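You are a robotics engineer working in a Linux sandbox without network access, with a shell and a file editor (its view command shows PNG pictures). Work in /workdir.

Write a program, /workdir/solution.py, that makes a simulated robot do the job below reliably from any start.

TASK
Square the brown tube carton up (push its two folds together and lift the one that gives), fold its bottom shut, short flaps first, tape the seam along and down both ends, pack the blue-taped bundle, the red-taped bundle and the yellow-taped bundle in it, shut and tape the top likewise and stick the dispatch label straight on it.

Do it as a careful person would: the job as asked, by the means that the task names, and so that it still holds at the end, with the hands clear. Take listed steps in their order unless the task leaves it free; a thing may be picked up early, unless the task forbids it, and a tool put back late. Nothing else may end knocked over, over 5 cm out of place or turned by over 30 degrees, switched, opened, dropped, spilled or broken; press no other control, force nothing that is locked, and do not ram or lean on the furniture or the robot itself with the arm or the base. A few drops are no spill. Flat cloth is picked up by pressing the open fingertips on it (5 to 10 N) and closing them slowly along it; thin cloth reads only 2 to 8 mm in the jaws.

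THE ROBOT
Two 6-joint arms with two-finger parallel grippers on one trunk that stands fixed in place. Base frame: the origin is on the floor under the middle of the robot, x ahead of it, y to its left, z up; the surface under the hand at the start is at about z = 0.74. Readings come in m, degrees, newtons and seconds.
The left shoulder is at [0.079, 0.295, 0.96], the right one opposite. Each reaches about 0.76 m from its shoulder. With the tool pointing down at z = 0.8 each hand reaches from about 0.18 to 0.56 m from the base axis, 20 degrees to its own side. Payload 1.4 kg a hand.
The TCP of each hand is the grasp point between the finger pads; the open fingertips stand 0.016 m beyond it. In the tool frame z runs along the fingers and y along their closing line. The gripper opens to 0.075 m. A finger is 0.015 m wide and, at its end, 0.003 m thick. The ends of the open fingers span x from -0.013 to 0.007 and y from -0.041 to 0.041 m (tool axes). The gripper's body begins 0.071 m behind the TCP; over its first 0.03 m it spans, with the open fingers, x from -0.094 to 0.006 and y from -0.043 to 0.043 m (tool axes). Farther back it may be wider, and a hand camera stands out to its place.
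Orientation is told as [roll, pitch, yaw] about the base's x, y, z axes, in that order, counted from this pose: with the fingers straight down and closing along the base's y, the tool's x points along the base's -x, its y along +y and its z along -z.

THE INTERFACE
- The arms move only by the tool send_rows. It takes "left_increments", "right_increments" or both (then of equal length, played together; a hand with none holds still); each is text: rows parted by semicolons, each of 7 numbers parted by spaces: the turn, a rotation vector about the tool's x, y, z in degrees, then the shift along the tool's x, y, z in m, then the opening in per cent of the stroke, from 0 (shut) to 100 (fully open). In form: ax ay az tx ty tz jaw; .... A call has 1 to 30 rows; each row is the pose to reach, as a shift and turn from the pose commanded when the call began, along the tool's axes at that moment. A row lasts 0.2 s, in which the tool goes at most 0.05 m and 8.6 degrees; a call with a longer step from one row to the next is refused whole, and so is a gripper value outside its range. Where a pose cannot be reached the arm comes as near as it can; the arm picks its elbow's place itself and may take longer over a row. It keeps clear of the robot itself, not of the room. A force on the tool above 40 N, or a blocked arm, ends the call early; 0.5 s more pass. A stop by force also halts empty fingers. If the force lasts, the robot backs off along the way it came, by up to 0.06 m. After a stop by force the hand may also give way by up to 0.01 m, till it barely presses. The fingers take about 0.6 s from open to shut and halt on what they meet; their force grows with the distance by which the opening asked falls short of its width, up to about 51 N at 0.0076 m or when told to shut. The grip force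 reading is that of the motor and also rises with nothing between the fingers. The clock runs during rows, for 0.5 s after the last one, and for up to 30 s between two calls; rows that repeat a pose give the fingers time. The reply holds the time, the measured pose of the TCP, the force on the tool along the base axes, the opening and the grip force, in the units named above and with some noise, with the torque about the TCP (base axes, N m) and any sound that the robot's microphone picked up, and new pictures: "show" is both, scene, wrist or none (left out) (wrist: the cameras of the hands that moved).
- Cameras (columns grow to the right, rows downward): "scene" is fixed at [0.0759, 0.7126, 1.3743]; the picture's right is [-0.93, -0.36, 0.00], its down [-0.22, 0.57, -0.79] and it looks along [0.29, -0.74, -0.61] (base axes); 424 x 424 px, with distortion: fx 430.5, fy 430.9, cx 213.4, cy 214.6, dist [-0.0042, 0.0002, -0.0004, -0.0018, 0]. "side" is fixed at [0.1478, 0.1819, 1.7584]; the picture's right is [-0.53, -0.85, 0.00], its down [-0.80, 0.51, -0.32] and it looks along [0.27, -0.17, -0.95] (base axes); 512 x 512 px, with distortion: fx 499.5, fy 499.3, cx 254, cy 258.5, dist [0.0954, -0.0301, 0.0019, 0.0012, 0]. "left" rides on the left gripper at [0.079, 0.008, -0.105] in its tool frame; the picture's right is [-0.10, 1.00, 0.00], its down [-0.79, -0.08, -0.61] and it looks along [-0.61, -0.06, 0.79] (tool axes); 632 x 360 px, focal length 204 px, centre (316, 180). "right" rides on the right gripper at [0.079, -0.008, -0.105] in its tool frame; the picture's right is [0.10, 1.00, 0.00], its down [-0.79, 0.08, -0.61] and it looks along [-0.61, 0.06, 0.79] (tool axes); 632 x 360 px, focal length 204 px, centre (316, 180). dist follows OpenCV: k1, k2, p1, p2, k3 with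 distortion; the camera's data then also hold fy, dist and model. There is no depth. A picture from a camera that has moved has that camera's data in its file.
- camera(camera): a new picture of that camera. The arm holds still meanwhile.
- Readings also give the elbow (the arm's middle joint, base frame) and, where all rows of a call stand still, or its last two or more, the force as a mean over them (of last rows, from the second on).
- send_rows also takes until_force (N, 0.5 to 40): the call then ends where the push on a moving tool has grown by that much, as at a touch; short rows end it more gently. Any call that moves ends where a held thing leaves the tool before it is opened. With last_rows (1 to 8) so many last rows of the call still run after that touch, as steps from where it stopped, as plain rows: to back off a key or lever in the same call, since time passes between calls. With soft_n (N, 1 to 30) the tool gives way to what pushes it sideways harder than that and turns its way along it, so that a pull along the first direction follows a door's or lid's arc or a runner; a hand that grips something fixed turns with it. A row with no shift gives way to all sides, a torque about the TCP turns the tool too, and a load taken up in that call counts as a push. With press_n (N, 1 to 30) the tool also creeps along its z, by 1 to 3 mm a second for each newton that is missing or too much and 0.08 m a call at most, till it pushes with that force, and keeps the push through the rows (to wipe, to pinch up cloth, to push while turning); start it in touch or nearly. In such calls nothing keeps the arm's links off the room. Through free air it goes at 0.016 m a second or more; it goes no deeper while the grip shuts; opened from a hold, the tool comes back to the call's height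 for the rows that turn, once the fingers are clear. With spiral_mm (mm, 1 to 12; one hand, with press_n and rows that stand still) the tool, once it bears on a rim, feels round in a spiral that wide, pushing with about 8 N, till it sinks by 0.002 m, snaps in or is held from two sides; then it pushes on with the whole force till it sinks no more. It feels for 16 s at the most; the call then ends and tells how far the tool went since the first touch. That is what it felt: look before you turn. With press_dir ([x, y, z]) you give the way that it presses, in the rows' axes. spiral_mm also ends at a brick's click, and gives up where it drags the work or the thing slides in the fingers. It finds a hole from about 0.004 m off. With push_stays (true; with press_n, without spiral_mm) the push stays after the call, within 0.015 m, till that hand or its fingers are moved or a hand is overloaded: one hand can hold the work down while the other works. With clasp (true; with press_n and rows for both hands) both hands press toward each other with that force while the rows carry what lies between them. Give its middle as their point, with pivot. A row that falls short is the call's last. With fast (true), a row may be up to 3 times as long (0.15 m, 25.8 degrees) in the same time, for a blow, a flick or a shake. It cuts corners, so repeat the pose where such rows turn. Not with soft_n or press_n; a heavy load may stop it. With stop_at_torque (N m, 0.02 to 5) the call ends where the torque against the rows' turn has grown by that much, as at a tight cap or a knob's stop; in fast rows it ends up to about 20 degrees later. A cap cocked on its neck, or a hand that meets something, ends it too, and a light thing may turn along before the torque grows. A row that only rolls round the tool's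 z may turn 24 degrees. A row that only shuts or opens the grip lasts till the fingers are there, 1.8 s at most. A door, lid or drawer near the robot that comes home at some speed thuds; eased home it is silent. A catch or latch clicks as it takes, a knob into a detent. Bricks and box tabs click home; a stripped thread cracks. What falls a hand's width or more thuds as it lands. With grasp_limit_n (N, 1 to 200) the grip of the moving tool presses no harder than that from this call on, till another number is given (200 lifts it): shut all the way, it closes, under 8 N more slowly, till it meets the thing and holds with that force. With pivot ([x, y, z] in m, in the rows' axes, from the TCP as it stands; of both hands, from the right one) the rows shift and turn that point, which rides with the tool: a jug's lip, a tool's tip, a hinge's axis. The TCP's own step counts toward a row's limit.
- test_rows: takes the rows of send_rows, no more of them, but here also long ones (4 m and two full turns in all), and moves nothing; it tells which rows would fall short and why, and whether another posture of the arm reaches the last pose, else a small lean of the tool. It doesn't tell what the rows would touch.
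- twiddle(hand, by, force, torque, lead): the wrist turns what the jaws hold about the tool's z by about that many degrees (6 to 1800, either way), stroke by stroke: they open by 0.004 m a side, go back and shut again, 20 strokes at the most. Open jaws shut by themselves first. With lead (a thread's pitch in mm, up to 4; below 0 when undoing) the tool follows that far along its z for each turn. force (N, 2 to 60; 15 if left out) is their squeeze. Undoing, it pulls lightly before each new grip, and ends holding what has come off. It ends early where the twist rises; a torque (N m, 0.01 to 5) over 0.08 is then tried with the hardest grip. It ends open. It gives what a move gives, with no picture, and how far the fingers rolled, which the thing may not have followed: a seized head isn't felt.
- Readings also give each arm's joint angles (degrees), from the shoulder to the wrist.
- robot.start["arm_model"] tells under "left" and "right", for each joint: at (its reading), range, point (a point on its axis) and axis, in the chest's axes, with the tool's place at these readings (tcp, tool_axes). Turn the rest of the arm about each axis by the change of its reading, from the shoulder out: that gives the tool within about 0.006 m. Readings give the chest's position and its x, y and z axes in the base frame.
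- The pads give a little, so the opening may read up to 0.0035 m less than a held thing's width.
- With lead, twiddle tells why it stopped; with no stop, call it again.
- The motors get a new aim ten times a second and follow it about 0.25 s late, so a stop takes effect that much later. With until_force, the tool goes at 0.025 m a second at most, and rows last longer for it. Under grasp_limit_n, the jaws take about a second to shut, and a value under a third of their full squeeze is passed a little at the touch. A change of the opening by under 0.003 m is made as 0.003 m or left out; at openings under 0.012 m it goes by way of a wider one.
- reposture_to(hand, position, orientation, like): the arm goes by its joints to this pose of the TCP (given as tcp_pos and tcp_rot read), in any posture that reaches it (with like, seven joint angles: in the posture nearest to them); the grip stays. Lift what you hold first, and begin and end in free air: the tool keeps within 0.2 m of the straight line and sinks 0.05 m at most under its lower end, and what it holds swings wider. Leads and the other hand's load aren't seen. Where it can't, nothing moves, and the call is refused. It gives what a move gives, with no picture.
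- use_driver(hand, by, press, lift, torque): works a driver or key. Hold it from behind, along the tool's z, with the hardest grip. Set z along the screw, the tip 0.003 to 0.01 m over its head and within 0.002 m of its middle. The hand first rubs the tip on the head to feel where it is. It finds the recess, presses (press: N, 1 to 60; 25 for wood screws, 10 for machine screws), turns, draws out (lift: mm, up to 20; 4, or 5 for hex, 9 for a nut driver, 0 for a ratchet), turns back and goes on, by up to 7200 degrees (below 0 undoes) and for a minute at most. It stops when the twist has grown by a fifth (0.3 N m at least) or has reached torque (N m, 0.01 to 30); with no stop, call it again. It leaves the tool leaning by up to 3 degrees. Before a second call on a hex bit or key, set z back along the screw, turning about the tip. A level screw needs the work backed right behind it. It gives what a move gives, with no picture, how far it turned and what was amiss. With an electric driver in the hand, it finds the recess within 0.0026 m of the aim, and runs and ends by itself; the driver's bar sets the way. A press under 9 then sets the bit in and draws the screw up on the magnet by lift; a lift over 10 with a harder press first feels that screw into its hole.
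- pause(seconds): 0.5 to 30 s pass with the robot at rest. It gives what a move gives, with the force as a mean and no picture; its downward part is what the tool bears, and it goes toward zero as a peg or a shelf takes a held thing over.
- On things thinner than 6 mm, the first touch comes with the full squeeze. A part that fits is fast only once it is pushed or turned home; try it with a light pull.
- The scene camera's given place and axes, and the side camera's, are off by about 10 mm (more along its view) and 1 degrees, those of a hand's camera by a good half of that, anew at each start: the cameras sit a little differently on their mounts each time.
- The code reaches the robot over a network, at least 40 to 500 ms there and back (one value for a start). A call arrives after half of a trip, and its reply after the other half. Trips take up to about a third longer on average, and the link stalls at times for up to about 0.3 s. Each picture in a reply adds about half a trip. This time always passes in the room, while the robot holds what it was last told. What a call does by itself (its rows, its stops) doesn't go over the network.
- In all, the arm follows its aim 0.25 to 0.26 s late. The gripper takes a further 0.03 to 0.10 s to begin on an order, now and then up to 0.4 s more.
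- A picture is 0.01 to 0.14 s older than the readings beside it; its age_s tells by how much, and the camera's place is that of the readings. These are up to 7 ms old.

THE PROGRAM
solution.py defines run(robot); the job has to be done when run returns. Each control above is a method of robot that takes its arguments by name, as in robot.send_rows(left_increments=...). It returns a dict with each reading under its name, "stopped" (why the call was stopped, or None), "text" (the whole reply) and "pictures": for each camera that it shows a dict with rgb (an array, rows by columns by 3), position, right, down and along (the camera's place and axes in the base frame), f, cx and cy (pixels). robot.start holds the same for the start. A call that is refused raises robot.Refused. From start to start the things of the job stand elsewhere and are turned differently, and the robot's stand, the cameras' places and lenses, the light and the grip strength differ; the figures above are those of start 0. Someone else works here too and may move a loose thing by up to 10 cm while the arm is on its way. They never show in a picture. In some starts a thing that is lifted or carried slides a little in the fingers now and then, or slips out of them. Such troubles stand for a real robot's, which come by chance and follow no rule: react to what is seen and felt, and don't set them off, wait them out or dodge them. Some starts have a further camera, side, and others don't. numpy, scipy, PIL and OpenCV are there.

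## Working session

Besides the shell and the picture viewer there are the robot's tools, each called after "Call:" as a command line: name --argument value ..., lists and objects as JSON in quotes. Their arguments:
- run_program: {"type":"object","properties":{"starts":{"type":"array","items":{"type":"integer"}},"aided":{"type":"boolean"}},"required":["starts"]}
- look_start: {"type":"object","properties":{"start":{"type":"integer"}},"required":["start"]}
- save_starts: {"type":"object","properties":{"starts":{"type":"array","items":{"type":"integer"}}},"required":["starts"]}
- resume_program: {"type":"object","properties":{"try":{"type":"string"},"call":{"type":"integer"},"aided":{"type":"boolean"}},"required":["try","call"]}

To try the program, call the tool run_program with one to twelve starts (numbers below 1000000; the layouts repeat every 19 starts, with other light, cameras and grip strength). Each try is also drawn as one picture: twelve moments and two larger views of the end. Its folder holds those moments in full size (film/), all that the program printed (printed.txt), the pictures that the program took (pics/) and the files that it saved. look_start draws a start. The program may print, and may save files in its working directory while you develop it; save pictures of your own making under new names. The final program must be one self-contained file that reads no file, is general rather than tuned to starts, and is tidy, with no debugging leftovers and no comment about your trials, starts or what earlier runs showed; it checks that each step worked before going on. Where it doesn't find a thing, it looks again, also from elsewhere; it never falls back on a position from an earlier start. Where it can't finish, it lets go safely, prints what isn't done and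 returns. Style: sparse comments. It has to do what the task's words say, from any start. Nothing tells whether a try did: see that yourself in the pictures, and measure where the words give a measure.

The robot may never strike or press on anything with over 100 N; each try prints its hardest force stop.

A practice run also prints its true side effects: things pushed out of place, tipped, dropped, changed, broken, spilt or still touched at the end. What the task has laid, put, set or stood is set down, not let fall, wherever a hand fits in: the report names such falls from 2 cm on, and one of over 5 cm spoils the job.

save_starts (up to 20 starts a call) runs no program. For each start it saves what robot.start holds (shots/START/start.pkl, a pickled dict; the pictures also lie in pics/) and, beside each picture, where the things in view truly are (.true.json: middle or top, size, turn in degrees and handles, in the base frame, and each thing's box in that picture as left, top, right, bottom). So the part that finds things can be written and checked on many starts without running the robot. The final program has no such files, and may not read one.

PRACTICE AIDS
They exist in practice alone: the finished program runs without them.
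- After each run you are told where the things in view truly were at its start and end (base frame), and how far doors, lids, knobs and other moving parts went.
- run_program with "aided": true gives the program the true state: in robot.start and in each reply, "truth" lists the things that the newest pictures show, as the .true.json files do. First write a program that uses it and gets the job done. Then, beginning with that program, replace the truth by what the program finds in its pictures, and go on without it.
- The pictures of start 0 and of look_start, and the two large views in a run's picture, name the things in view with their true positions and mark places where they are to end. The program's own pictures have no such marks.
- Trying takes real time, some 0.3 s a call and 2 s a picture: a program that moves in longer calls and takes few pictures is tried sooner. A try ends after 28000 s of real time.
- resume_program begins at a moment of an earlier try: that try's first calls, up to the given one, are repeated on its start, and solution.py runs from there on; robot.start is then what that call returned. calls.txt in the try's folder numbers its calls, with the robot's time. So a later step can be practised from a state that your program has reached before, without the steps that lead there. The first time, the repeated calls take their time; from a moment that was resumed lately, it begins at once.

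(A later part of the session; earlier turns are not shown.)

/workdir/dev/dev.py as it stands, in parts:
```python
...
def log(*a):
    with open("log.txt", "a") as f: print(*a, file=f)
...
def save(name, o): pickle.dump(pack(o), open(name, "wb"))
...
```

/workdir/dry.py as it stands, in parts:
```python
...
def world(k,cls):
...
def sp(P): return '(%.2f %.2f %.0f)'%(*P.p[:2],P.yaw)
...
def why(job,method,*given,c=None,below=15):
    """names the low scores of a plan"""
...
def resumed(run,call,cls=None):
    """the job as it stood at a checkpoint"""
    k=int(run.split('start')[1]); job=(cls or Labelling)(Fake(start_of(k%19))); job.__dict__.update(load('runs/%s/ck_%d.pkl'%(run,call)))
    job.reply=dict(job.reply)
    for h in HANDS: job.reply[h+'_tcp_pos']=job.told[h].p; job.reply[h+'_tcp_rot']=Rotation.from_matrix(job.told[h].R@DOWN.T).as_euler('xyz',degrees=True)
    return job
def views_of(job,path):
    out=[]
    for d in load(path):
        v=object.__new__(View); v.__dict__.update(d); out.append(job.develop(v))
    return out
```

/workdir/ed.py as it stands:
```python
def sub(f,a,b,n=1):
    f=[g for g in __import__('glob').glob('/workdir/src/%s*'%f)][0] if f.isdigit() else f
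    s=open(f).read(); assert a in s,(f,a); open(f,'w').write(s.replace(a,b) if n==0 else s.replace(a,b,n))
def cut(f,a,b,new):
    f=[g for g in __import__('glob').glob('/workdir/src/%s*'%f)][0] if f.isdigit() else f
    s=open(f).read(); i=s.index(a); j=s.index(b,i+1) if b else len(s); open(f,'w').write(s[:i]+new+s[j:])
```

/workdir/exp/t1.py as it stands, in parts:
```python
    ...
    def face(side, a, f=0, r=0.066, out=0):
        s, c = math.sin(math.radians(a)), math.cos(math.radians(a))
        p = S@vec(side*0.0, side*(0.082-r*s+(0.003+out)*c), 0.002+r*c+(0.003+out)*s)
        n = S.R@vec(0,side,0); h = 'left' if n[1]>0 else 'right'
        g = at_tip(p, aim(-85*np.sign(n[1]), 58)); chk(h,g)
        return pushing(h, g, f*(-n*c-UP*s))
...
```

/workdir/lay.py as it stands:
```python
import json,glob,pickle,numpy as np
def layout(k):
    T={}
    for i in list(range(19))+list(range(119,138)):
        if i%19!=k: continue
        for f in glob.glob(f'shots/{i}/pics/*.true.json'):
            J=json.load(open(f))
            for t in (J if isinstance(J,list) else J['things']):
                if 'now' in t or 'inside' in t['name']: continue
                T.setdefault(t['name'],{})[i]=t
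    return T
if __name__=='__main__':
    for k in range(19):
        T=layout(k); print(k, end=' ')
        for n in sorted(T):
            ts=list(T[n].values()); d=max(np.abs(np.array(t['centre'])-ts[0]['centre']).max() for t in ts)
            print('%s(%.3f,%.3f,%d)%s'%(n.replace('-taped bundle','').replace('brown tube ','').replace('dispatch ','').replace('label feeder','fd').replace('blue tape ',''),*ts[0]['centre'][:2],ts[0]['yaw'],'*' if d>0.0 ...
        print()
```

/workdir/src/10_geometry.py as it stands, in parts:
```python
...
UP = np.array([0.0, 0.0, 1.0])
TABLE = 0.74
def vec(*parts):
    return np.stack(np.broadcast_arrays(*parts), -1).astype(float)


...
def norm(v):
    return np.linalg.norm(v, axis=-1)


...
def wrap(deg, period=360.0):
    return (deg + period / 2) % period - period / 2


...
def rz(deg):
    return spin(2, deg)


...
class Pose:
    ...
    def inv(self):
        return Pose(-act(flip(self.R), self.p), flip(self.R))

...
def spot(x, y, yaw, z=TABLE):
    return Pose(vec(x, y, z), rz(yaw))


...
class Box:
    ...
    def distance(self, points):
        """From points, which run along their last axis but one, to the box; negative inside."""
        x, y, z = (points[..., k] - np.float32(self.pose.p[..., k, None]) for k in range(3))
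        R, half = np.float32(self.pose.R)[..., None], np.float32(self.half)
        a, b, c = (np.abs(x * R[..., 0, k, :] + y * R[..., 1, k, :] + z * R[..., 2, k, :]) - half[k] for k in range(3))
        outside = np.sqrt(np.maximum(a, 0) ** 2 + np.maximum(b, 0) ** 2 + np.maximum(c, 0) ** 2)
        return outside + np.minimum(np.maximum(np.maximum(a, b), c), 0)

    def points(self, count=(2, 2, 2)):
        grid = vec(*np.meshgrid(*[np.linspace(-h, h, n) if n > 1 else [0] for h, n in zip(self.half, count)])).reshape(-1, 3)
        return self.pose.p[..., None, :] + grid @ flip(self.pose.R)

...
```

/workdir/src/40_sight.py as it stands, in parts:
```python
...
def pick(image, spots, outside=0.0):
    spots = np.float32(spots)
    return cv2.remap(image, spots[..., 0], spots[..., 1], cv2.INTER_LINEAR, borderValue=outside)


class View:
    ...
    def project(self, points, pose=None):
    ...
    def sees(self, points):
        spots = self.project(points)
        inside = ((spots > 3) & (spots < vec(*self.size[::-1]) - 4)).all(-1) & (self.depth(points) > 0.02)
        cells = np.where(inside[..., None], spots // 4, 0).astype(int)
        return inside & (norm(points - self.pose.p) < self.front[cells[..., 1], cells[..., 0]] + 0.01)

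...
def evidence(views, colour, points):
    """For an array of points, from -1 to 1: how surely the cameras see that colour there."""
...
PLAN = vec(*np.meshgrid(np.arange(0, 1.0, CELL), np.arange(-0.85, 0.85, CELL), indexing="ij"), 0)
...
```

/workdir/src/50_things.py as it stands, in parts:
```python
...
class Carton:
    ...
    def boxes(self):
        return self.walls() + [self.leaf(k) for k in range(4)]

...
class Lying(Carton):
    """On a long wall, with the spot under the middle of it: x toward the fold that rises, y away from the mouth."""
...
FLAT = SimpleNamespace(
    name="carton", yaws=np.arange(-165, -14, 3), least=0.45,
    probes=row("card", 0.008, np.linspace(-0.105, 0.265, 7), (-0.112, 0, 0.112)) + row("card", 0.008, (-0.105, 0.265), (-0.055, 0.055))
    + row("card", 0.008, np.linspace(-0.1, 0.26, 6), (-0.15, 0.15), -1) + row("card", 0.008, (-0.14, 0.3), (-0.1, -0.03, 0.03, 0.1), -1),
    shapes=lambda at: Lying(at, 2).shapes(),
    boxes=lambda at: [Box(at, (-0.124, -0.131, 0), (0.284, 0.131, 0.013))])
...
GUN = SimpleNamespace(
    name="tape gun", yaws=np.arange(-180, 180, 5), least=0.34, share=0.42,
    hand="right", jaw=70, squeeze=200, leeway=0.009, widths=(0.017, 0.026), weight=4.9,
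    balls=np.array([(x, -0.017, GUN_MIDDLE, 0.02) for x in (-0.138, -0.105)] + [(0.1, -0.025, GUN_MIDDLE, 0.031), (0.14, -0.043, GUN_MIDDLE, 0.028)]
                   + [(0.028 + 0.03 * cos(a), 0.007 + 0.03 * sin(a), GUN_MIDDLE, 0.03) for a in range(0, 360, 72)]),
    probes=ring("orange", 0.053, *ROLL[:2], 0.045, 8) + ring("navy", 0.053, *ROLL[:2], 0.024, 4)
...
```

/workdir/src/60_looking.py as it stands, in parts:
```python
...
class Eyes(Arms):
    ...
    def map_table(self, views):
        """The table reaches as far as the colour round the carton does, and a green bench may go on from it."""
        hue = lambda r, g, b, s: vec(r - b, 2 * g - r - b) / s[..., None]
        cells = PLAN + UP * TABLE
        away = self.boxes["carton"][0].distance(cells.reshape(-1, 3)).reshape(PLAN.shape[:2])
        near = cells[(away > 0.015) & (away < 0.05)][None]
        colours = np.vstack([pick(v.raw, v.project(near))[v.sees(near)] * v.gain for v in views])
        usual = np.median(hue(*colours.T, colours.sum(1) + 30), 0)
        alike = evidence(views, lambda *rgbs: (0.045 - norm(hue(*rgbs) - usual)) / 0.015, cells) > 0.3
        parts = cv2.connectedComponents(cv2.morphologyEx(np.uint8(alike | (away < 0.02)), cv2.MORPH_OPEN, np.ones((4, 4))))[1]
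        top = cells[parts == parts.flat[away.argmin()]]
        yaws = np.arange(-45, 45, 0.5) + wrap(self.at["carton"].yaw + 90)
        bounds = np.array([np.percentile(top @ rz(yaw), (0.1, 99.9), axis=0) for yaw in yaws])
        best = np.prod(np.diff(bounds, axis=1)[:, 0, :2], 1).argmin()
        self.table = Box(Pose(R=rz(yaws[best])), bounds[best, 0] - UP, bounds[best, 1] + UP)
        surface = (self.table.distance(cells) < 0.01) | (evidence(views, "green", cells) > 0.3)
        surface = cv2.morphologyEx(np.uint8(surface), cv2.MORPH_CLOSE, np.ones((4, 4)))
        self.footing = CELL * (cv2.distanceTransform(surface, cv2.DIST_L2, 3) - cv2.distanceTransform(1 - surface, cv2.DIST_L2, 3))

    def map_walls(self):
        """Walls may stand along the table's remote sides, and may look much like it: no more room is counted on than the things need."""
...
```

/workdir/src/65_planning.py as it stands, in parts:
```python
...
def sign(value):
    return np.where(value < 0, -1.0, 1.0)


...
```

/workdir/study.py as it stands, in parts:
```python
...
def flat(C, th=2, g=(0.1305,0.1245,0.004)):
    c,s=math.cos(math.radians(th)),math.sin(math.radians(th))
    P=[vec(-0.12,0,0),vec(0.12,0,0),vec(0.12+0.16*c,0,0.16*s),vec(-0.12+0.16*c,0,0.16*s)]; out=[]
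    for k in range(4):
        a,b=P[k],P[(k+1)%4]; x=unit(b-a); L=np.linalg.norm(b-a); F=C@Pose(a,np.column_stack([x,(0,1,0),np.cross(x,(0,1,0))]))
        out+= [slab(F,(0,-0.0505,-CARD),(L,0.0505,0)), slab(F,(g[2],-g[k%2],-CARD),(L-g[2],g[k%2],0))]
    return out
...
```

```bash
cd /workdir && for r in 145_start76 142_start57 141_start38 146_start92; do echo $r; n=$(grep -n " CRACK" runs/$r/log.txt | head -1 | awk '{print $2}'); ./rg $r $n $((n+26)) 170 | grep -v "plan squar\|plan grasp" | head -22; done; sed -n 215,277p src/70_opening.py
```

```text
145_start76
 120 inspect True L(0.349 0.232 -87.3) c0 f[4 -2 -2 -1] share [0.73] n 603 true(0.336 0.238 0.742 -86.0)
 120 OPEN_UP t=205
 120 plan cracking 19 [end=0.602 pin_at=-0.0535 pin_turn=36 pin_tilt=8.88 camera=0.609 swing=-1.56 lean=41.9] 0.8s
 120 CRACK t=205
 120 plan cracking 19 [end=0.602 pin_at=-0.0535 pin_turn=36 pin_tilt=8.88 camera=0.609 swing=-1.56 lean=41.9] 0.8s
 122 R[352 124 805.9] f[-0.1 0.2 0.4] r3 w30.0 
 127 inspect True L(0.348 0.231 -87.1) c4 f[3 -1 0 -1] share [0.8] n 420 true(0.336 0.238 0.742 -86.0)
 128 L[492 297 734.7] f[-0.1 0.1 -2.6] r7 w0.0 R[464 -48 754.7] f[0.7 1. -4.] r6 w29.7 
 129 L[492 297 737.9] f[0.4 0.1 0.8] r1 w0.0 R[467 -47 758.5] f[-0. 0.1 -0.2] r8 w30.0 
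 130 L[492 297 738.1] f[0.3 0.1 -0.1] r0 w0.0 
 131 L[492 297 738.2] f[0.3 0.1 -0.2] r1 w0.0 
 132 L[487 296 740.5] f[0.1 0.1 -0.6] r9 w0.0 
 133 L[481 297 740.3] f[0.2 0. -0.9] r4 w0.0 
 134 L[477 297 740.7] f[-0.1 -0.1 -1.] r4 w0.0 car(333 237 742 -85)
 135 L[475 298 736.3] f[-0.4 0. -2.9] r5 w0.0 
 136 L[475 298 735.6] f[-0.6 -0.2 -11.5] r13 w0.0 
 137 R[462 -35 756.9] f[0.2 0.5 -0.4] r6 w30.0 
 138 R[461 -26 756.1] f[0.2 1.6 -1.4] r8 w30.0 
 139 R[460 0 823.9] f[0. 4.4 0.6] r5 w30.2 lw29 rt2
 140 L[495 297 803.5] f[0.2 -0.1 0.5] r5 w0.0 car(327 256 754 -85) lw16
 141 R[465 -48 799.6] f[0.4 -0.3 0.3] r6 w30.0 car(327 258 742 -85) lw4
 145 inspect True L(0.341 0.250 -85.8) c5 f[4 -1 2 0] share [0.74] n 368 true(0.327 0.258 0.742 -85.0)
142_start57
 120 inspect True L(0.332 0.174 -90.0) c4 f[-4 3 -1 3] share [0.8] n 543 true(0.318 0.181 0.742 -88.0)
 120 OPEN_UP t=231
 120 plan cracking 11 [end=0.314 pin_at=0.00286 pin_turn=36 pin_tilt=8.47 camera=-0.175 swing=-41.1 lean=41.1] 1.0s
 120 CRACK t=231
 120 plan cracking 11 [end=0.314 pin_at=0.00286 pin_turn=36 pin_tilt=8.47 camera=-0.175 swing=-41.1 lean=41.1] 0.9s
 122 R[325 69 806.7] f[-0.4 0.1 0.7] r2 w30.0 
 127 inspect True L(0.328 0.172 -89.5) c2 f[-3 4 1 2] share [0.91] n 420 true(0.318 0.181 0.742 -88.0)
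 128 L[475 177 734.8] f[-0.2 -0.3 -3.2] r3 w0.0 R[436 -116 750.9] f[5.8 3.1 -9.6] r13 w29.6 rt-0
 129 L[474 177 738.9] f[0.3 -0.1 1.1] r5 w0.0 R[440 -114 754.8] f[2. 1.2 -2.5] r2 w30.0 
 130 L[475 176 739.8] f[0.3 -0.3 0.2] r2 w0.0 
 131 L[469 176 741.0] f[0. -0.3 0.2] r9 w0.0 
 132 L[464 177 740.6] f[-0.1 -0.3 0.4] r8 w0.0 
 133 L[459 176 740.8] f[-0.1 -0.3 0.4] r2 w0.0 
 134 L[458 176 736.9] f[-0.4 0. -2.6] r6 w0.0 
 135 L[459 178 736.3] f[-0.7 -0.4 -11.9] r13 w0.0 
 136 R[437 -104 752.5] f[2.6 1.9 -3.7] r4 w30.0 
 137 R[437 -102 751.8] f[6.8 5.5 -10.1] r14 w30.0 
 138 R[437 -102 752.0] f[6.7 5.7 -9.9] r11 w30.0 
 139 R[437 -102 752.0] f[6.6 5.8 -9.9] r13 w30.0 
 140 R[425 -78 807.8] f[-1.4 4.3 3.7] r6 w30.4 lt2 lw21
 141 L[477 177 802.6] f[0.3 0.1 2.4] r4 w0.0 lt0 lw2
 142 R[441 -115 800.4] f[-1.8 -1.1 2.3] r2 w30.0 
141_start38
 117 inspect True L(0.331 0.193 -91.4) c4 f[-1 3 3 -1] share [0.86] n 686 true(0.320 0.198 0.742 -90.0)
 117 OPEN_UP t=182
 117 plan cracking -3 [end=0.648 pin_at=0.00641 pin_turn=-36 pin_tilt=8.46 camera=0.979 swing=-30 lean=44.2] 0.5s
 117 spot (0.329 0.196 -93.2) 3 9.9s
 117 CRACK t=182
 117 plan cracking -3 [end=0.648 pin_at=0.00641 pin_turn=-36 pin_tilt=8.46 camera=0.979 swing=-30 lean=44.2] 0.5s
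 119 R[318 89 805.9] f[-0.4 -0.1 1.3] r3 w30.0 
 124 inspect True L(0.331 0.194 -91.4) c1 f[1 1 2 -1] share [0.92] n 566 true(0.320 0.198 0.742 -90.0)
 125 L[478 179 732.4] f[-0.1 0.2 -1.7] r8 w0.0 R[437 -95 768.9] f[2. 4.8 -6.] r30 w30.0 
 126 L[477 179 735.5] f[0.4 0. 1.2] r2 w0.0 R[437 -96 770.9] f[1.3 3.6 -2.2] r23 w30.0 
 127 L[478 179 736.6] f[0.4 0. 0.5] r2 w0.0 R[437 -95 770.8] f[1.3 4.1 -2.7] r24 w30.0 
 128 L[478 179 736.6] f[0.4 0.1 0.5] r1 w0.0 R[437 -95 771.1] f[1.4 3.9 -2.6] r23 w30.0 
 129 L[471 178 737.4] f[0.2 -0. 1.5] r11 w0.0 
 130 L[466 179 737.3] f[0.1 -0.1 1.1] r6 w0.0 
 131 L[461 178 737.9] f[-0. -0. 0.5] r4 w0.0 car(314 196 742 -90)
 132 L[461 177 734.9] f[-0.4 -0.1 -3.7] r5 w0.0 
 133 L[460 177 734.5] f[-0.7 0. -11.3] r14 w0.0 
 134 R[440 -92 769.1] f[3. 9. -6.6] r25 w30.0 
 135 R[441 -92 768.8] f[2.1 8.3 -5.4] r17 w30.0 
 136 R[441 -92 768.4] f[2.1 8.3 -5.4] r23 w30.0 
 137 R[442 -89 763.6] f[2.3 10.6 -6.2] r21 w30.0 
 138 R[432 -78 752.7] f[0.7 4.4 -1.9] r7 w30.0 
146_start92
 120 inspect True L(0.467 -0.107 -103.3) c2 f[1 1 4 -3] share [0.97] n 818 true(0.471 -0.092 0.742 -101.0)
 120 OPEN_UP t=222
 120 plan cracking 18 [end=-0.757 pin_at=-0.0397 pin_turn=27.6 pin_tilt=8.99 camera=0.278 swing=14.7 lean=44] 1.0s
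 120 CRACK t=222
 120 plan cracking 18 [end=-0.757 pin_at=-0.0397 pin_turn=27.6 pin_tilt=8.99 camera=0.278 swing=14.7 lean=44] 1.0s
 122 R[441 -209 805.9] f[-0.3 0. 1.1] r1 w30.1 
 127 inspect True L(0.465 -0.110 -103.7) c2 f[1 -1 5 -3] share [0.95] n 492 true(0.471 -0.092 0.742 -101.0)
 128 L[325 -37 740.0] f[1.5 -0.6 -5.7] r8 w0.0 R[294 -362 754.5] f[0. 1. -4.9] r6 w29.8 
 129 L[329 -37 744.0] f[-0.2 -0.2 1.3] r1 w0.0 R[295 -360 758.6] f[0.2 -0.3 0.5] r5 w30.1 
 130 L[328 -41 745.3] f[-0.3 -0.1 1.] r1 w0.0 
 131 L[335 -41 745.1] f[0.3 0. -0.8] r1 w0.0 
 132 L[341 -41 744.1] f[-0.1 -0. -0.2] r3 w0.0 
 133 L[341 -44 745.1] f[-0.6 0.1 0.9] r1 w0.0 
 134 L[345 -42 744.2] f[0.1 -0. -0.4] r2 w0.0 
 135 L[346 -42 745.0] f[0.2 -0.2 -0.5] r5 w0.0 
 136 L[345 -42 741.7] f[1.4 -0.4 -5.5] r7 w0.0 
 137 L[343 -42 740.4] f[1.3 -0.1 -12.5] r12 w0.0 
 138 R[301 -351 757.6] f[0.1 0.5 -0.5] r2 w30.1 
 139 R[304 -341 756.8] f[0.1 1. -0.5] r5 w30.1 
 140 R[311 -320 826.7] f[0.9 5.6 0.1] r6 w30.4 car(474 -91 742 -102) lw28
 141 L[329 -38 803.9] f[-0.8 -0.5 0.9] r2 w0.0 car(481 -73 754 -103) lw15
 142 R[295 -361 800.6] f[0. -1.4 1.5] r4 w30.1 car(480 -71 742 -103) lw3

        if self.well_placed(uses, -6 if begun else 12, self.sliding, self.slide, x=(0.25, x, 0.6), y=(-0.25, y, 0.35), yaw=(yaw - 50, yaw, yaw + 50)):
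            self.square() if begun else self.crack()

    def square_up(self):
        self.persist(lambda: self.carton.corner > 68, self.open_up, 10)

    # ------------------------------------------------------------ standing it up

    def upper_pinch(self, carton, bend, c):
        return pinch(carton.flap(1, -bend), c.along, FLAP - 0.035, sign(c.facing), c.lean)

    @plan(facing=EITHER, lean=(-20, 25, 70, 2), along=(-0.06, 0, 0.06, 2), bend=(5, 15, 25), slant=(-1.5, 0, 1.5, 2))
    def grasping(self, carton, hand, c):
        first = self.upper_pinch(carton, c.bend, c)

        def astride(out):
            return with_point(TIP, carton.flap(1, 2) @ vec(0, c.along + c.slant * out, FLAP - 0.035 + out), first.R)

        arm = self.stance(hand, astride(column(0.05, 0)), 60)
        ease = least(self.ease(arm, touch=[carton.leaf(1, 2)]), 8 + self.ease(arm, avoid=[carton.leaf(k) for k in (0, 2, 3)]))
        return SimpleNamespace(ease=ease, first=first, astride=astride)

    @plan(**grasping.ranges, last=(70, 85, 90))
    def standing(self, carton, hand, goal, c):
        goal = goal.turned(rz(180.0 * (np.abs(wrap(goal.yaw - carton.at.yaw - 30)) > 90)))
        grasp = self.grasping(carton, hand, c)
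        grip, half = carton.frame.inv() @ self.upper_pinch(carton, 0, c), CARD + WIDTH / 2 * sin(carton.corner)
        foot, end = (carton.frame @ Pose((0, -half, -carton.height), rx(-90))), goal.along(y=-half)

        def tilted(foot, tilt):
            return foot @ Pose(R=rx(90 - tilt)) @ Pose((0, half, carton.height))

        share = column(*np.linspace(0, 1, 7))
        frames = tilted(foot.blend(end, share).moved(z=0.03), c.bend + share * (c.last - 5 - c.bend))
        tilts = c.last - 10 + column(0, 0.5, 1) * (100 - c.last)
        hinge = carton.frame.inv() @ carton.flap(1, 0)
        landing = tilted(end, tilts) @ hinge.turned(ry(-(tilts - np.minimum(tilts, c.last)))) @ (hinge.inv() @ grip)
        final = tilted(end, 90) @ hinge.turned(ry(c.last - 90)) @ (hinge.inv() @ grip)
        bulk = Box(frames, (-0.13, -half, -carton.height), (0.13, half, FLAP))
        ease = least(grasp.ease, self.ease(self.stance(hand, frames @ grip)), self.ease(self.stance(hand, landing)), self.room(bulk),
                     25 + self.support(Carton(goal).bulk()), self.ease(self.stance(hand, final.along(z=-0.05), 50)))
        return SimpleNamespace(ease=ease, grasp=grasp, carry=frames @ grip, landing=landing, final=final, ready={hand: (grasp.astride(0.05), 60)})

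    def stand(self, hand, goal):
        """Pinches the upper flap, swings the carton upright just clear of the table, and sets it down."""
        m = self.prepare(self.standing, hand, goal)
        lying = self.carton
        self.move(0.05, **{hand: [m.grasp.astride(0.05), m.grasp.astride(0)]})
        self.move(0.05, jaw={hand: 0}, **{hand: [m.grasp.first] * 3})
        if not 0.001 < self.width(hand) < 0.006:
            self.grip(hand, 60)
            raise Trouble("the flap is not in the fingers")
        upright = Carton(goal, min(lying.corner, 90), OPEN, lying.sealed)
        try:
            self.move(0.08, 25, **{hand: pushing(hand, m.carry, UP)})
            self.move(0.05, **{hand: m.landing})
            self.grip(hand, 50)
            self.move(0.06, **{hand: m.final.along(z=-0.05)})
        except Trouble:
            self.withdraw()
        self.place(upright)
        self.review([hand], lying)
```

View /workdir/runs/146_start95/film.png

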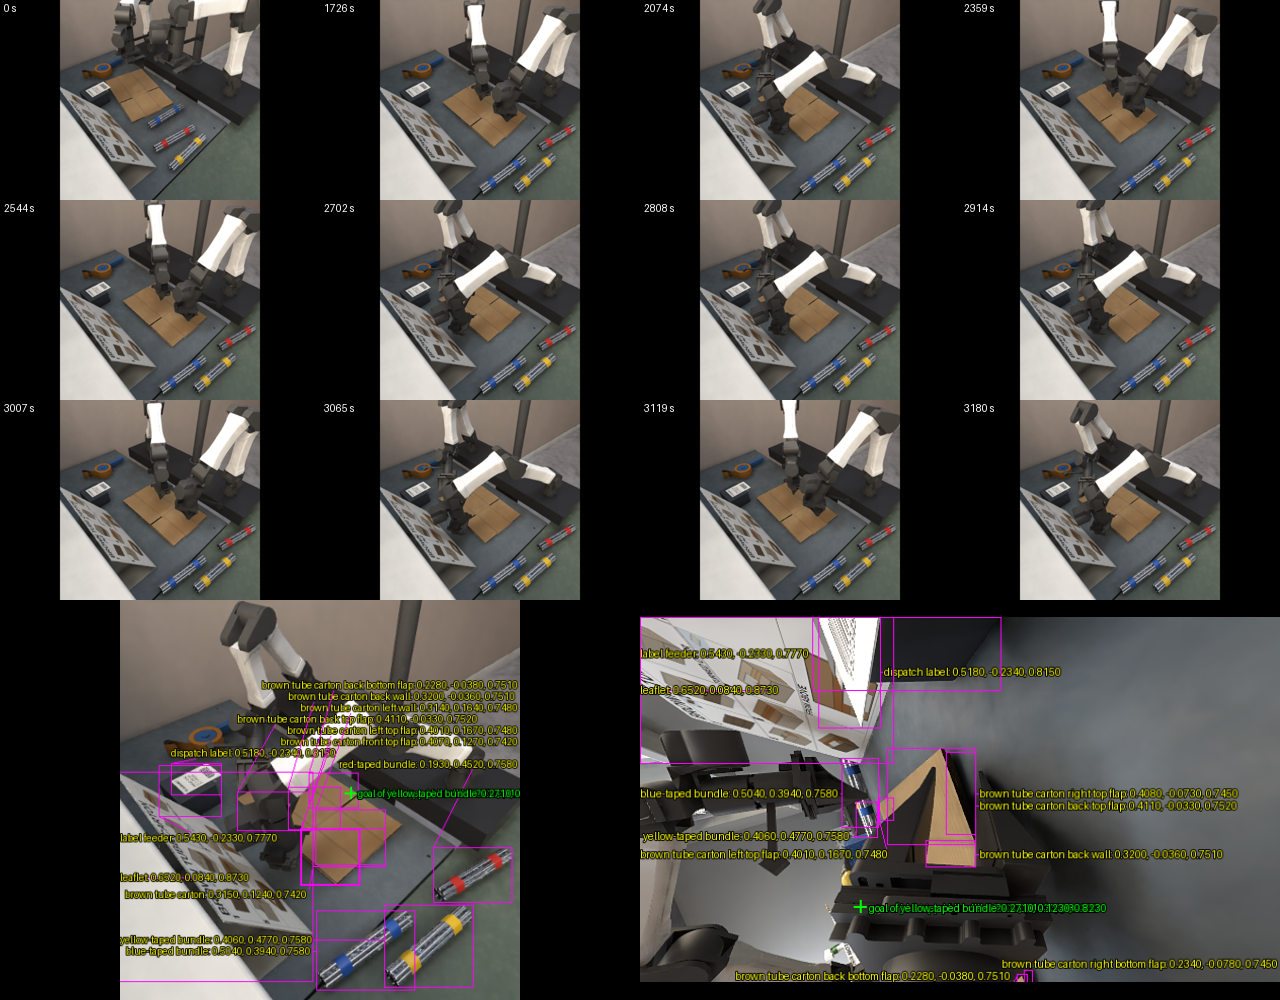

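```bash
cd /workdir && ls runs/146_start95/ck_* | sed 's/.*ck_//;s/.pkl//' | sort -n | head -14 | tr '\n' ' '; cat > e2.py <<'EOF'
from dry import *
import dry
job=resumed('146_start95',103)
for n,a in job.at.items(): print(n,sp(a))
print(job.offset)
for p in [(0.326,0.125,-92.7),(0.321,0.170,-89.3),(0.349,0.232,-87.3),(0.34,0.2,-92),(0.335,0.18,-92)]:
    c=Lying(spot(*p),2); print(p); print('  ',why(job,job.squaring,c)); print('  ',why(job,job.cracking,c)); print('  ',why(job,job.sliding,job.carton,c.at))
job=resumed('145_start76',[int(l.split()[0]) for l in open('runs/145_start76/log.txt') if '== square' in l][0])
for n,a in job.at.items(): print(n,sp(a))
EOF
./py e2.py 2>&1 | cut -c1-200; sed -n 1,58p src/70_opening.py
```

```text
0 50 69 86 103 118 144 158 171 199 213 226 252 266 carton (0.35 -0.06 -102)
tape gun (0.34 -0.45 3)
blue bundle (0.52 0.39 -10)
red bundle (0.21 0.45 -14)
yellow bundle (0.42 0.47 -8)
label (0.52 -0.24 1)
leaflet (0.56 0.08 -3)
{'left': array([-0.672,  1.062, -1.21 , -2.767, -0.855,  1.132]), 'right': array([-1.911, -1.005,  0.479, -0.643,  0.65 ,  4.876])}
(0.326, 0.125, -92.7)
   squaring 6 2:L.24-walls1@0=8 1:L.23-blue0@4=10 4:room-trunk@0=10 1:L.17-table@4=12
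   cracking 5 1:L.23-leaflet0@0=7 2:L.23-leaflet0@0=7 1:Rq6@2=8 3:room-trunk@0=10
   sliding 43 
(0.321, 0.17, -89.3)
   squaring -46 2:L.24-walls1@0=-46 1:L.23-yellow0@4=-2 1:L.17-red0@4=-2 1:L.13-blue0@4=3
   cracking 11 1:L.23-leaflet0@0=13 2:L.23-leaflet0@0=13 1:R.20-label1@3=15
   sliding 43 
(0.349, 0.232, -87.3)
   squaring -114 2:L.24-walls1@0=-114 1:L.24-walls1@4=-36 1:L.15-yellow0@4=-15 1:L.20-red0@4=-7
   cracking 14 
   sliding 38 
(0.34, 0.2, -92)
   squaring -76 2:L.24-walls1@0=-76 1:L.23-yellow0@4=-18 1:L.13-blue0@3=-18 2:Lq4@0=-15
   cracking 0 2:L.16-touch1@3=-1 1:L.23-leaflet0@0=1 2:L.23-leaflet0@0=1 1:Rq6@2=9
   sliding 44 
(0.335, 0.18, -92)
   squaring -54 2:L.24-walls1@0=-54 1:L.13-blue0@4=-25 1:L.23-yellow0@4=-19 1:L.13-table@4=1
   cracking 3 1:L.23-leaflet0@0=4 2:L.23-leaflet0@0=4 1:Rq6@2=10 1:R.20-label1@3=12
   sliding 43 
carton (0.35 -0.06 -102)
tape gun (0.34 -0.46 3)
blue bundle (0.24 0.60 116)
red bundle (0.31 0.66 115)
yellow bundle (0.38 0.69 -65)
label (0.52 -0.24 1)
leaflet (0.57 0.07 -2)


# ---------------------------------------------------------------- clearing the table

WORK_PLACE = vec(0.38, -0.08, TABLE)


class Clearing(Planner):
    @plan(facing=EITHER, lean=(-10, 0, 55, 12))
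    def taking(self, at, bundle, carton, c):
        grip = with_point(TIP, vec(0, 0, 0.011), aim(90 * (1 - sign(c.facing)), c.lean))
        path = (at @ grip).moved(z=column(0.07, 0))
        ease = self.ease(self.stance("left", path, bundle.jaw), without=[bundle.name], avoid=carton.boxes())
        return SimpleNamespace(ease=ease + 6, grip=grip, ready={"left": (path.listed()[0], bundle.jaw)})

    def parking(self, at, bundle, grip):
        """How well a place suits a bundle: for the hand, among the other things, and for being away from the work."""
        box, upright = bundle.boxes(at)[0], with_point(TIP, vec(0, 0, 0.011), aim(90 * (1 - sign(grip.R[1, 1]))))
        hands = [self.ease(self.stance("left", (at @ g).moved(z=column(0.07, 0)), bundle.jaw), without=[bundle.name]) for g in (grip, upright)]
        points = box.points((7, 2, 1))
        remote = np.minimum(norm(points - WORK_PLACE) - 0.53, FLAT.boxes(self.carton.at)[0].distance(points) - 0.16).min(-1)
        return 2 * least(*hands), 2 * least(self.room(box, [bundle.name]) - 30, self.support(box) - 15), 400 * np.minimum(remote, 0)

    def parking_place(self, bundle, grip):
        """A better place for a bundle, or None."""
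        c = search(lambda c: self.parking(spot(c.x, c.y, c.yaw), bundle, grip), 12, 2,
                   x=(0.2, 0.42, 0.6, 2), y=(0.1, 0.7, 0.75, 2), yaw=(-180, 0, 180, 0))
        goal = spot(c.x, c.y, c.yaw)
        (hand, _, remote), (*fits, better) = self.parking(self.at[bundle.name], bundle, grip), self.parking(goal, bundle, grip)
        return goal if min(fits) > 0 and (better > remote + 10 or hand < 20) else None

    def park(self, bundle):
        motion = self.best(self.taking, self.at[bundle.name], bundle, self.carton)
        goal = self.parking_place(bundle, motion.grip)
        if goal:
            self.lift(bundle, self.taking, bundle, self.carton, facing=motion.c.facing)
            self.lay(bundle, goal)

    def clear_table(self):
        self.place(Lying(self.at["carton"], 2))
        waiting = sorted(BUNDLES, key=lambda bundle: norm(self.at[bundle.name].p - self.carton.at.p))

        def park_next():
            self.park(waiting[-1])
            waiting.pop()

        self.persist(lambda: not waiting, park_next, 8)


# ---------------------------------------------------------------- squaring the carton up

FOLD, HINGE, FLAP_EDGE, FORK = vec(-0.123, 0, 0.002), vec(0.12, 0, 0.003), 0.1305, 60


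def toward(at, x=0.0, y=0.0, z=0.0):
    return act(at.R, vec(x, y, z))
```

```bash
cd /workdir && cat > tm.py <<'EOF'
from dry import *
import glob,re,sys,copy
def call_of(run):
    return int([l for l in open('runs/%s/log.txt'%run) if '== clear_table' in l][0].split()[0])
runs=sorted(p[5:-13] for p in glob.glob('runs/14[1256]_start*/v_survey.pkl'))
for run in runs[int(sys.argv[1])::2]:
    k=int(run.split('start')[1]); job=resumed(run,call_of(run)); W=world(k%19,Labelling); F=W.table.pose
    def desc():
        pts=F.inv()@job.table.points((2,2,1)); lo,hi=pts.min(0)[:2]+W.table.half[:2],pts.max(0)[:2]-W.table.half[:2]
        ws=[]
        for b in job.boxes['walls']:
            n=F.R.T@b.pose.R[:,0]; face=F.inv()@(b.pose@vec(-b.half[0],0,0)); a=int(abs(n[1])>0.7); ws.append('%s%s%.2f'%('+-'[int(n[a]<0)],'xy'[a],face[a]))
        return 'lo%s hi%s %s'%(np.round(100*lo).astype(int),np.round(100*hi).astype(int),' '.join(ws))
    out='%s L%d %s'%(run,k%19,desc())
    if len(sys.argv)>2:
        views=views_of(job,'runs/%s/v_survey.pkl'%run); job.boxes['carton']=FLAT.boxes(job.at['carton']); job.map_table(views); job.map_walls(); out+=' => '+desc()
    print(out,flush=True)
EOF
(./py tm.py 0 > lf0.txt 2>&1 & ./py tm.py 1 > lf1.txt 2>&1; wait); cat lf0.txt lf1.txt | sort -k2,2V | cut -c1-120 | head -60; grep -n "v_survey" dev/runner.py | cut -c1-330
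```

```text
141_start38 L0 lo[ 0 -1] hi[3 1] +x0.31 -y-0.51
142_start57 L0 lo[ 0 -2] hi[5 1] +x0.33 -y-0.51
145_start76 L0 lo[-10 -17] hi[37  5] +x0.29 -y-0.54
146_start95 L0 lo[  1 -17] hi[24 47] +x0.32 +y0.70 -y-0.51
141_start39 L1 lo[-2 -1] hi[1 2] +x0.29 -y-0.51
142_start58 L1 lo[-2 -7] hi[18 57] +x0.30 +y0.73 -y-0.51
146_start96 L1 lo[-3 -9] hi[19  3] +x0.30 -y-0.50
141_start40 L2 lo[ 0 -2] hi[19 62] +x0.34 +y0.68 -y-0.50
142_start59 L2 lo[1 2] hi[4 3] +x0.33 -y-0.48
145_start78 L2 lo[ 2 -2] hi[18  2] +x0.35 -y-0.50
146_start97 L2 lo[-9 -3] hi[21 68] +x0.35 +y0.66 -y-0.50
141_start41 L3 lo[0 0] hi[8 1] +x0.32 -y-0.50
142_start60 L3 lo[0 1] hi[4 1] +x0.32 -y-0.49
145_start79 L3 lo[-1  1] hi[9 0] +x0.32 -y-0.50
146_start98 L3 lo[0 1] hi[2 1] +x0.31 -y-0.49
146_start99 L4 lo[-7  2] hi[2 2] +x0.32 -y-0.48
145_start81 L5 lo[0 0] hi[3 0] +x0.33 -y-0.50
146_start100 L5 lo[1 0] hi[2 0] +x0.31 -y-0.50
146_start101 L6 lo[0 0] hi[1 0] +x0.31 -y-0.50
141_start45 L7 lo[ -1 -10] hi[9 0] +x0.32 -y-0.52
145_start83 L7 lo[-1  0] hi[1 0] +x0.30 -y-0.50
146_start102 L7 lo[-1 -6] hi[8 0] +x0.31 -y-0.52
141_start46 L8 lo[-3 -2] hi[13  2] +x0.34 -y-0.50
142_start65 L8 lo[ -2 -22] hi[24  2] +x0.33 -y-0.50
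145_start84 L8 lo[-3  0] hi[2 3] +x0.29 -y-0.49
141_start47 L9 lo[-3 -2] hi[23  3] +x0.31 -y-0.51
142_start66 L9 lo[-3  0] hi[8 1] +x0.38 -y-0.50
145_start85 L9 lo[-4 -1] hi[10  1] +x0.30 -y-0.51
142_start67 L10 lo[-2 16] hi[-5  3] +x0.22
145_start86 L10 lo[-1  0] hi[1 2] +x0.30 -y-0.50
141_start49 L11 lo[-1  0] hi[20  3] +x0.35 -y-0.48
142_start68 L11 lo[-3  0] hi[5 2] +x0.31 -y-0.48
145_start87 L11 lo[1 2] hi[13  2] +x0.34 -y-0.49
142_start69 L12 lo[-4  0] hi[4 3] +x0.31 -y-0.49
145_start88 L12 lo[-10   0] hi[19 27] +x0.32 -y-0.46
142_start70 L13 lo[-4 -1] hi[3 1] +x0.32 -y-0.50
145_start89 L13 lo[-3  0] hi[4 2] +x0.32 -y-0.50
141_start52 L14 lo[ 0 -7] hi[ 3 -5] +x0.32 -y-0.57
142_start71 L14 lo[-1 -7] hi[ 2 -5] +x0.31 -y-0.57
145_start90 L14 lo[-1 -7] hi[ 3 -5] +x0.32 -y-0.57
146_start91 L15 lo[-3 -1] hi[0 0] +x0.29 -y-0.52
141_start35 L16 lo[ -2 -12] hi[ 8 -6] +x0.32 -y-0.57
146_start92 L16 lo[ -2 -12] hi[ 8 -6] +x0.31 -y-0.57
141_start36 L17 lo[1 1] hi[2 1] +x0.32 -y-0.50
142_start55 L17 lo[1 1] hi[2 1] +x0.32 -y-0.50
146_start93 L17 lo[1 1] hi[2 1] +x0.31 -y-0.50
141_start37 L18 lo[ 0 -1] hi[7 2] +x0.35 -y-0.50
146_start94 L18 lo[1 0] hi[3 2] +x0.32 -y-0.50
107:    def keep(name, a, r, t): save("v_survey.pkl", plain(a[0]))
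108:    def spied(name, a, r, t): save("v_survey.pkl", plain(a[1])) if "footing" not in vars(job) and a[0] is LEAFLET or a[0].name not in job.at and r is None else 0
```

```bash
cd /workdir && cat > e1.py <<'EOF'
from ed import *
sub('60','''        alike = evidence(views, lambda *rgbs: (0.045 - norm(hue(*rgbs) - usual)) / 0.015, cells) > 0.3
''','''        bench = evidence(views, "green", cells)
        alike = (evidence(views, lambda *rgbs: (0.045 - norm(hue(*rgbs) - usual)) / 0.015, cells) > 0.3) & (bench < -0.3)
''')
sub('60','''(evidence(views, "green", cells) > 0.3)''','''(bench > 0.3)''')
EOF
python3 e1.py; (./py tm.py 0 1 > lf0.txt 2>&1 & ./py tm.py 1 1 > lf1.txt 2>&1; wait); cat lf0.txt lf1.txt | sort -k2,2V | sed 's/_start/_/' | cut -c1-130 | awk '{print}' | grep -v "=> lo\[ *-\?[0-9]* *-\?[0-9]*\] hi\[ *-\?[0-9]* *-\?[0-9]\] +x0.[23][0-9] -y-0.[45][0-9]$" | head -30
```

```text
146_95 L0 lo[  1 -17] hi[24 47] +x0.32 +y0.70 -y-0.51 => lo[  1 -17] hi[24 47] +x0.32 +y0.70 -y-0.51
142_58 L1 lo[-2 -7] hi[18 57] +x0.30 +y0.73 -y-0.51 => lo[-2 -7] hi[18 57] +x0.30 +y0.73 -y-0.51
141_40 L2 lo[ 0 -2] hi[19 62] +x0.34 +y0.68 -y-0.50 => lo[ 0 -2] hi[19 62] +x0.34 +y0.68 -y-0.50
146_97 L2 lo[-9 -3] hi[21 68] +x0.35 +y0.66 -y-0.50 => lo[-9 -3] hi[21 68] +x0.35 +y0.66 -y-0.50
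142_67 L10 lo[-2 16] hi[-5  3] +x0.22 => lo[-2 16] hi[-5  3] +x0.22
145_88 L12 lo[-10   0] hi[19 27] +x0.32 -y-0.46 => lo[-10   0] hi[19 27] +x0.32 -y-0.46
```

```bash
cd /workdir && cat > e2.py <<'EOF'
from dry import *
from PIL import Image
def call_of(run):
    return int([l for l in open('runs/%s/log.txt'%run) if '== clear_table' in l][0].split()[0])
tiles=[]
for run in ['146_start95','146_start97','142_start58','145_start88','142_start67']:
    job=resumed(run,call_of(run)); views=views_of(job,'runs/%s/v_survey.pkl'%run); cells=PLAN+UP*TABLE
    tot=0;w=0
    for v in views:
        rays=cells-v.pose.p; wt=v.sees(cells)*np.abs(rays[...,2])/norm(rays)**3
        tot=tot+wt[...,None]*pick(v.raw,v.project(cells))*v.gain; w=w+wt
    img=np.clip(tot/(w[...,None]+1e-6)*1.4,0,255)
    hue = lambda r, g, b, s: vec(r - b, 2 * g - r - b) / s[..., None]
    away=FLAT.boxes(job.at['carton'])[0].distance(cells.reshape(-1,3)).reshape(PLAN.shape[:2]); near=cells[(away>0.015)&(away<0.05)][None]
    colours=np.vstack([pick(v.raw,v.project(near))[v.sees(near)]*v.gain for v in views]); usual=np.median(hue(*colours.T,colours.sum(1)+30),0)
    alike=evidence(views,lambda *rgbs:(0.045-norm(hue(*rgbs)-usual))/0.015,cells); g=evidence(views,'green',cells)
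    m=np.dstack([(alike>0.3)*255,(g+1)*127,(job.table.distance(cells)<0.003)*120])
    print(run,np.round(usual,3))
    tiles.append(np.vstack([img[::-1,::-1],m[::-1,::-1]]))
Image.fromarray(np.uint8(np.vstack([np.hstack(tiles[:3]),np.hstack(tiles[3:]+[tiles[0]*0])]))).save('v/tm.png')
EOF
./py e2.py
```

```text
146_start95 [-0.031  0.003]
146_start97 [-0.03   0.002]
142_start58 [-0.043  0.002]
145_start88 [-0.038  0.004]
142_start67 [-0.046  0.001]
```

View /workdir/v/tm.png

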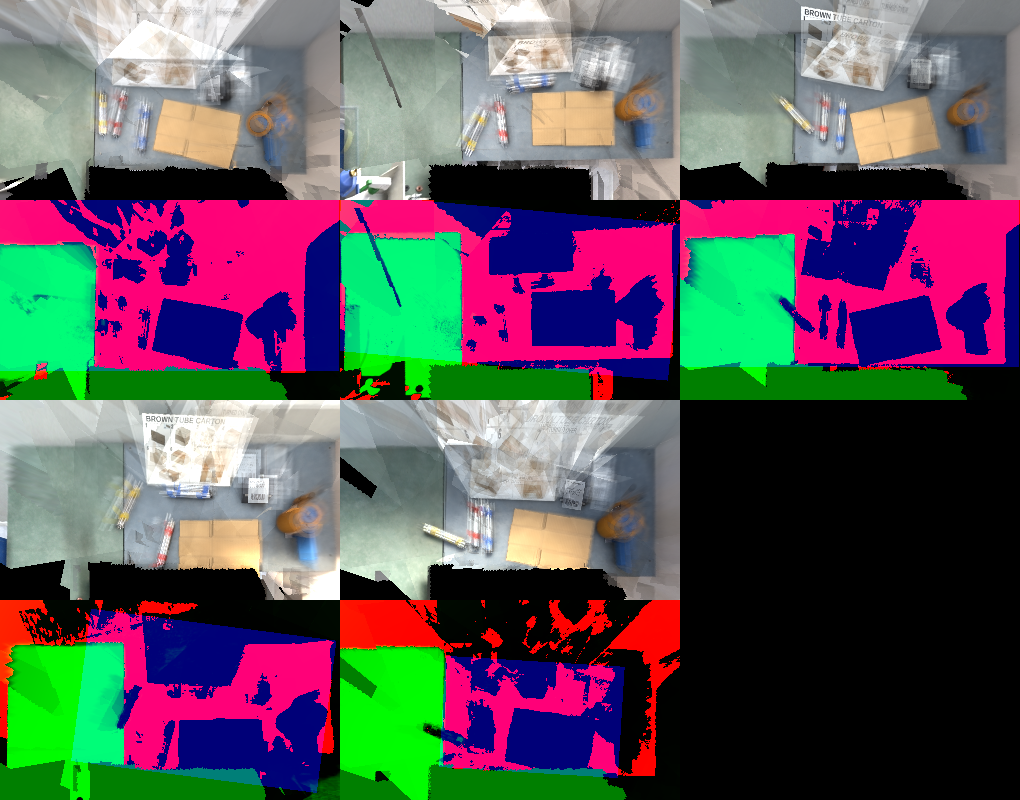

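```bash
cd /workdir && cat > e1.py <<'EOF'
from ed import *
cut('60','''        away = self.boxes["carton"][0].distance''','''        surface = cv2.morphologyEx''','''        away, *others = [box.distance(cells.reshape(-1, 3)).reshape(PLAN.shape[:2]) for box in self.boxes["carton"] + self.boxes.get(GUN.name, [])]
        near = cells[(away > 0.015) & (away < 0.05)][None]
        colours = np.vstack([pick(v.raw, v.project(near))[v.sees(near)] * v.gain for v in views])
        usual = np.median(hue(*colours.T, colours.sum(1) + 30), 0)
        alike = evidence(views, lambda *rgbs: (0.045 - norm(hue(*rgbs) - usual)) / 0.015, cells) > 0.3
        bench, covered = evidence(views, "green", cells) > 0.3, np.min([away + 0.03, *others], 0) < 0.05
        parts = cv2.connectedComponents(cv2.morphologyEx(np.uint8(alike & ~bench | covered), cv2.MORPH_OPEN, np.ones((4, 4))))[1]
        top = parts == parts.flat[away.argmin()]
        top, rim = cells[top], cells[top & (cv2.dilate(np.uint8(bench), np.ones((7, 7))) > 0)]
        yaws, bins = np.arange(-45, 45, 0.5) + wrap(self.at["carton"].yaw + 90), np.arange(-1, 1.2, 0.005)
        counts = cv2.blur(np.float32([np.histogram(rim @ rz(yaw)[:, 1], bins)[0] for yaw in yaws]), (3, 3))
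        if counts.max() > 20:
            k, n = np.unravel_index(counts.argmax(), counts.shape)
            across, yaws = rz(yaws[k])[:, 1], yaws[k:k + 1]
            top = top[(top @ across - bins[n]) * np.sign(self.at["carton"].p @ across - bins[n]) > -0.02]
        bounds = np.array([np.percentile(top @ rz(yaw), (0.1, 99.9), axis=0) for yaw in yaws])
        best = np.prod(np.diff(bounds, axis=1)[:, 0, :2], 1).argmin()
        self.table = Box(Pose(R=rz(yaws[best])), bounds[best, 0] - UP, bounds[best, 1] + UP)
        surface = (self.table.distance(cells) < 0.01) | bench
''')
sub('60','''and a green bench may go on from it."""''','''up to the green bench that may go on from it."""''')
EOF
python3 e1.py; sed -i "s/return 'lo%s hi%s %s'%(/return 'y%.0f lo%s hi%s %s'%(wrap(job.table.pose.yaw-F.yaw),/" tm.py; (./py tm.py 0 1 > lf0.txt 2>&1 & ./py tm.py 1 1 > lf1.txt 2>&1; wait); cat lf0.txt lf1.txt | sort -k2,2V | sed 's/_start/_/; s/ y-\?[0-9]* lo.*=>//' | cut -c1-100 | paste - - | head -30
```

```text
141_38 L0 y-2 lo[ 0 -1] hi[3 1] +x0.31 -y-0.51	142_57 L0 y-2 lo[ 0 -2] hi[5 1] +x0.33 -y-0.51
145_76 L0 y-0 lo[ -7 -17] hi[24  0] +x0.33 -y-0.51	146_95 L0 y-1 lo[  1 -17] hi[24  1] +x0.32 -y-0.51
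141_39 L1 y-1 lo[-3 -1] hi[2 1] +x0.29 -y-0.50	142_58 L1 y-1 lo[-3 -7] hi[19  2] +x0.30 -y-0.51
146_96 L1 y-1 lo[-3 -7] hi[20  1] +x0.29 -y-0.51	141_40 L2 y-0 lo[ 0 -2] hi[19  2] +x0.34 -y-0.50
142_59 L2 y0 lo[2 2] hi[4 2] +x0.33 -y-0.48	145_78 L2 y-1 lo[ 1 -2] hi[19  2] +x0.35 -y-0.50
146_97 L2 y-0 lo[0 2] hi[6 2] +x0.34 -y-0.49	141_41 L3 y1 lo[0 0] hi[8 1] +x0.32 -y-0.50
142_60 L3 y1 lo[0 1] hi[4 1] +x0.32 -y-0.49	145_79 L3 y1 lo[-1  1] hi[9 0] +x0.32 -y-0.50
146_98 L3 y-1 lo[-1  0] hi[2 1] +x0.31 -y-0.50	146_99 L4 y1 lo[-7  2] hi[3 2] +x0.32 -y-0.48
145_81 L5 y-1 lo[-1  0] hi[5 0] +x0.33 -y-0.50	146_100 L5 y-1 lo[0 0] hi[2 0] +x0.31 -y-0.50
146_101 L6 y-2 lo[-2 -1] hi[3 1] +x0.31 -y-0.50	141_45 L7 y-1 lo[ -3 -10] hi[11  1] +x0.31 -y-0.52
145_83 L7 y-5 lo[-8 -3] hi[8 1] +x0.32 -y-0.51	146_102 L7 y-2 lo[-4 -6] hi[12  1] +x0.31 -y-0.52
141_46 L8 y1 lo[-1  0] hi[12  1] +x0.33 -y-0.50	142_65 L8 y-1 lo[ -3 -22] hi[24  2] +x0.33 -y-0.50
145_84 L8 y1 lo[-1  0] hi[1 2] +x0.30 -y-0.50	141_47 L9 y-0 lo[-3 -2] hi[23  1] +x0.31 -y-0.51
142_66 L9 y-1 lo[-4  0] hi[8 1] +x0.37 -y-0.50	145_85 L9 y-2 lo[-5 -1] hi[10  2] +x0.30 -y-0.51
142_67 L10 y-1 lo[-1 13] hi[-5  1] +x0.24 -y-0.37	145_86 L10 y-1 lo[-1  0] hi[1 2] +x0.30 -y-0.50
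141_49 L11 y2 lo[-1  0] hi[20  3] +x0.35 -y-0.49	142_68 L11 y4 lo[-3  0] hi[5 2] +x0.31 -y-0.48
145_87 L11 y-1 lo[0 1] hi[13  2] +x0.34 -y-0.49	142_69 L12 y-0 lo[-1  1] hi[3 1] +x0.33 -y-0.50
145_88 L12 y1 lo[-2  2] hi[17  2] +x0.34 -y-0.48	142_70 L13 y0 lo[-3  0] hi[3 1] +x0.32 -y-0.50
145_89 L13 y-0 lo[-3  1] hi[4 1] +x0.32 -y-0.50	141_52 L14 y-1 lo[-1 -7] hi[ 5 -6] +x0.33 -y-0.57
142_71 L14 y1 lo[ 0 -6] hi[ 2 -6] +x0.31 -y-0.57	145_90 L14 y-1 lo[-1 -7] hi[ 3 -6] +x0.32 -y-0.57
146_91 L15 y-3 lo[-6 -3] hi[4 1] +x0.30 -y-0.52	141_35 L16 y-1 lo[ -4 -11] hi[11 -5] +x0.31 -y-0.58
146_92 L16 y-2 lo[ -3 -11] hi[11 -5] +x0.30 -y-0.58	141_36 L17 y-2 lo[-1 -1] hi[5 2] +x0.33 -y-0.50
142_55 L17 y-2 lo[-2 -1] hi[5 2] +x0.33 -y-0.50	146_93 L17 y-1 lo[0 0] hi[3 1] +x0.31 -y-0.50
141_37 L18 y-1 lo[ 0 -1] hi[7 2] +x0.35 -y-0.50	146_94 L18 y-1 lo[1 1] hi[3 1] +x0.32 -y-0.50
```

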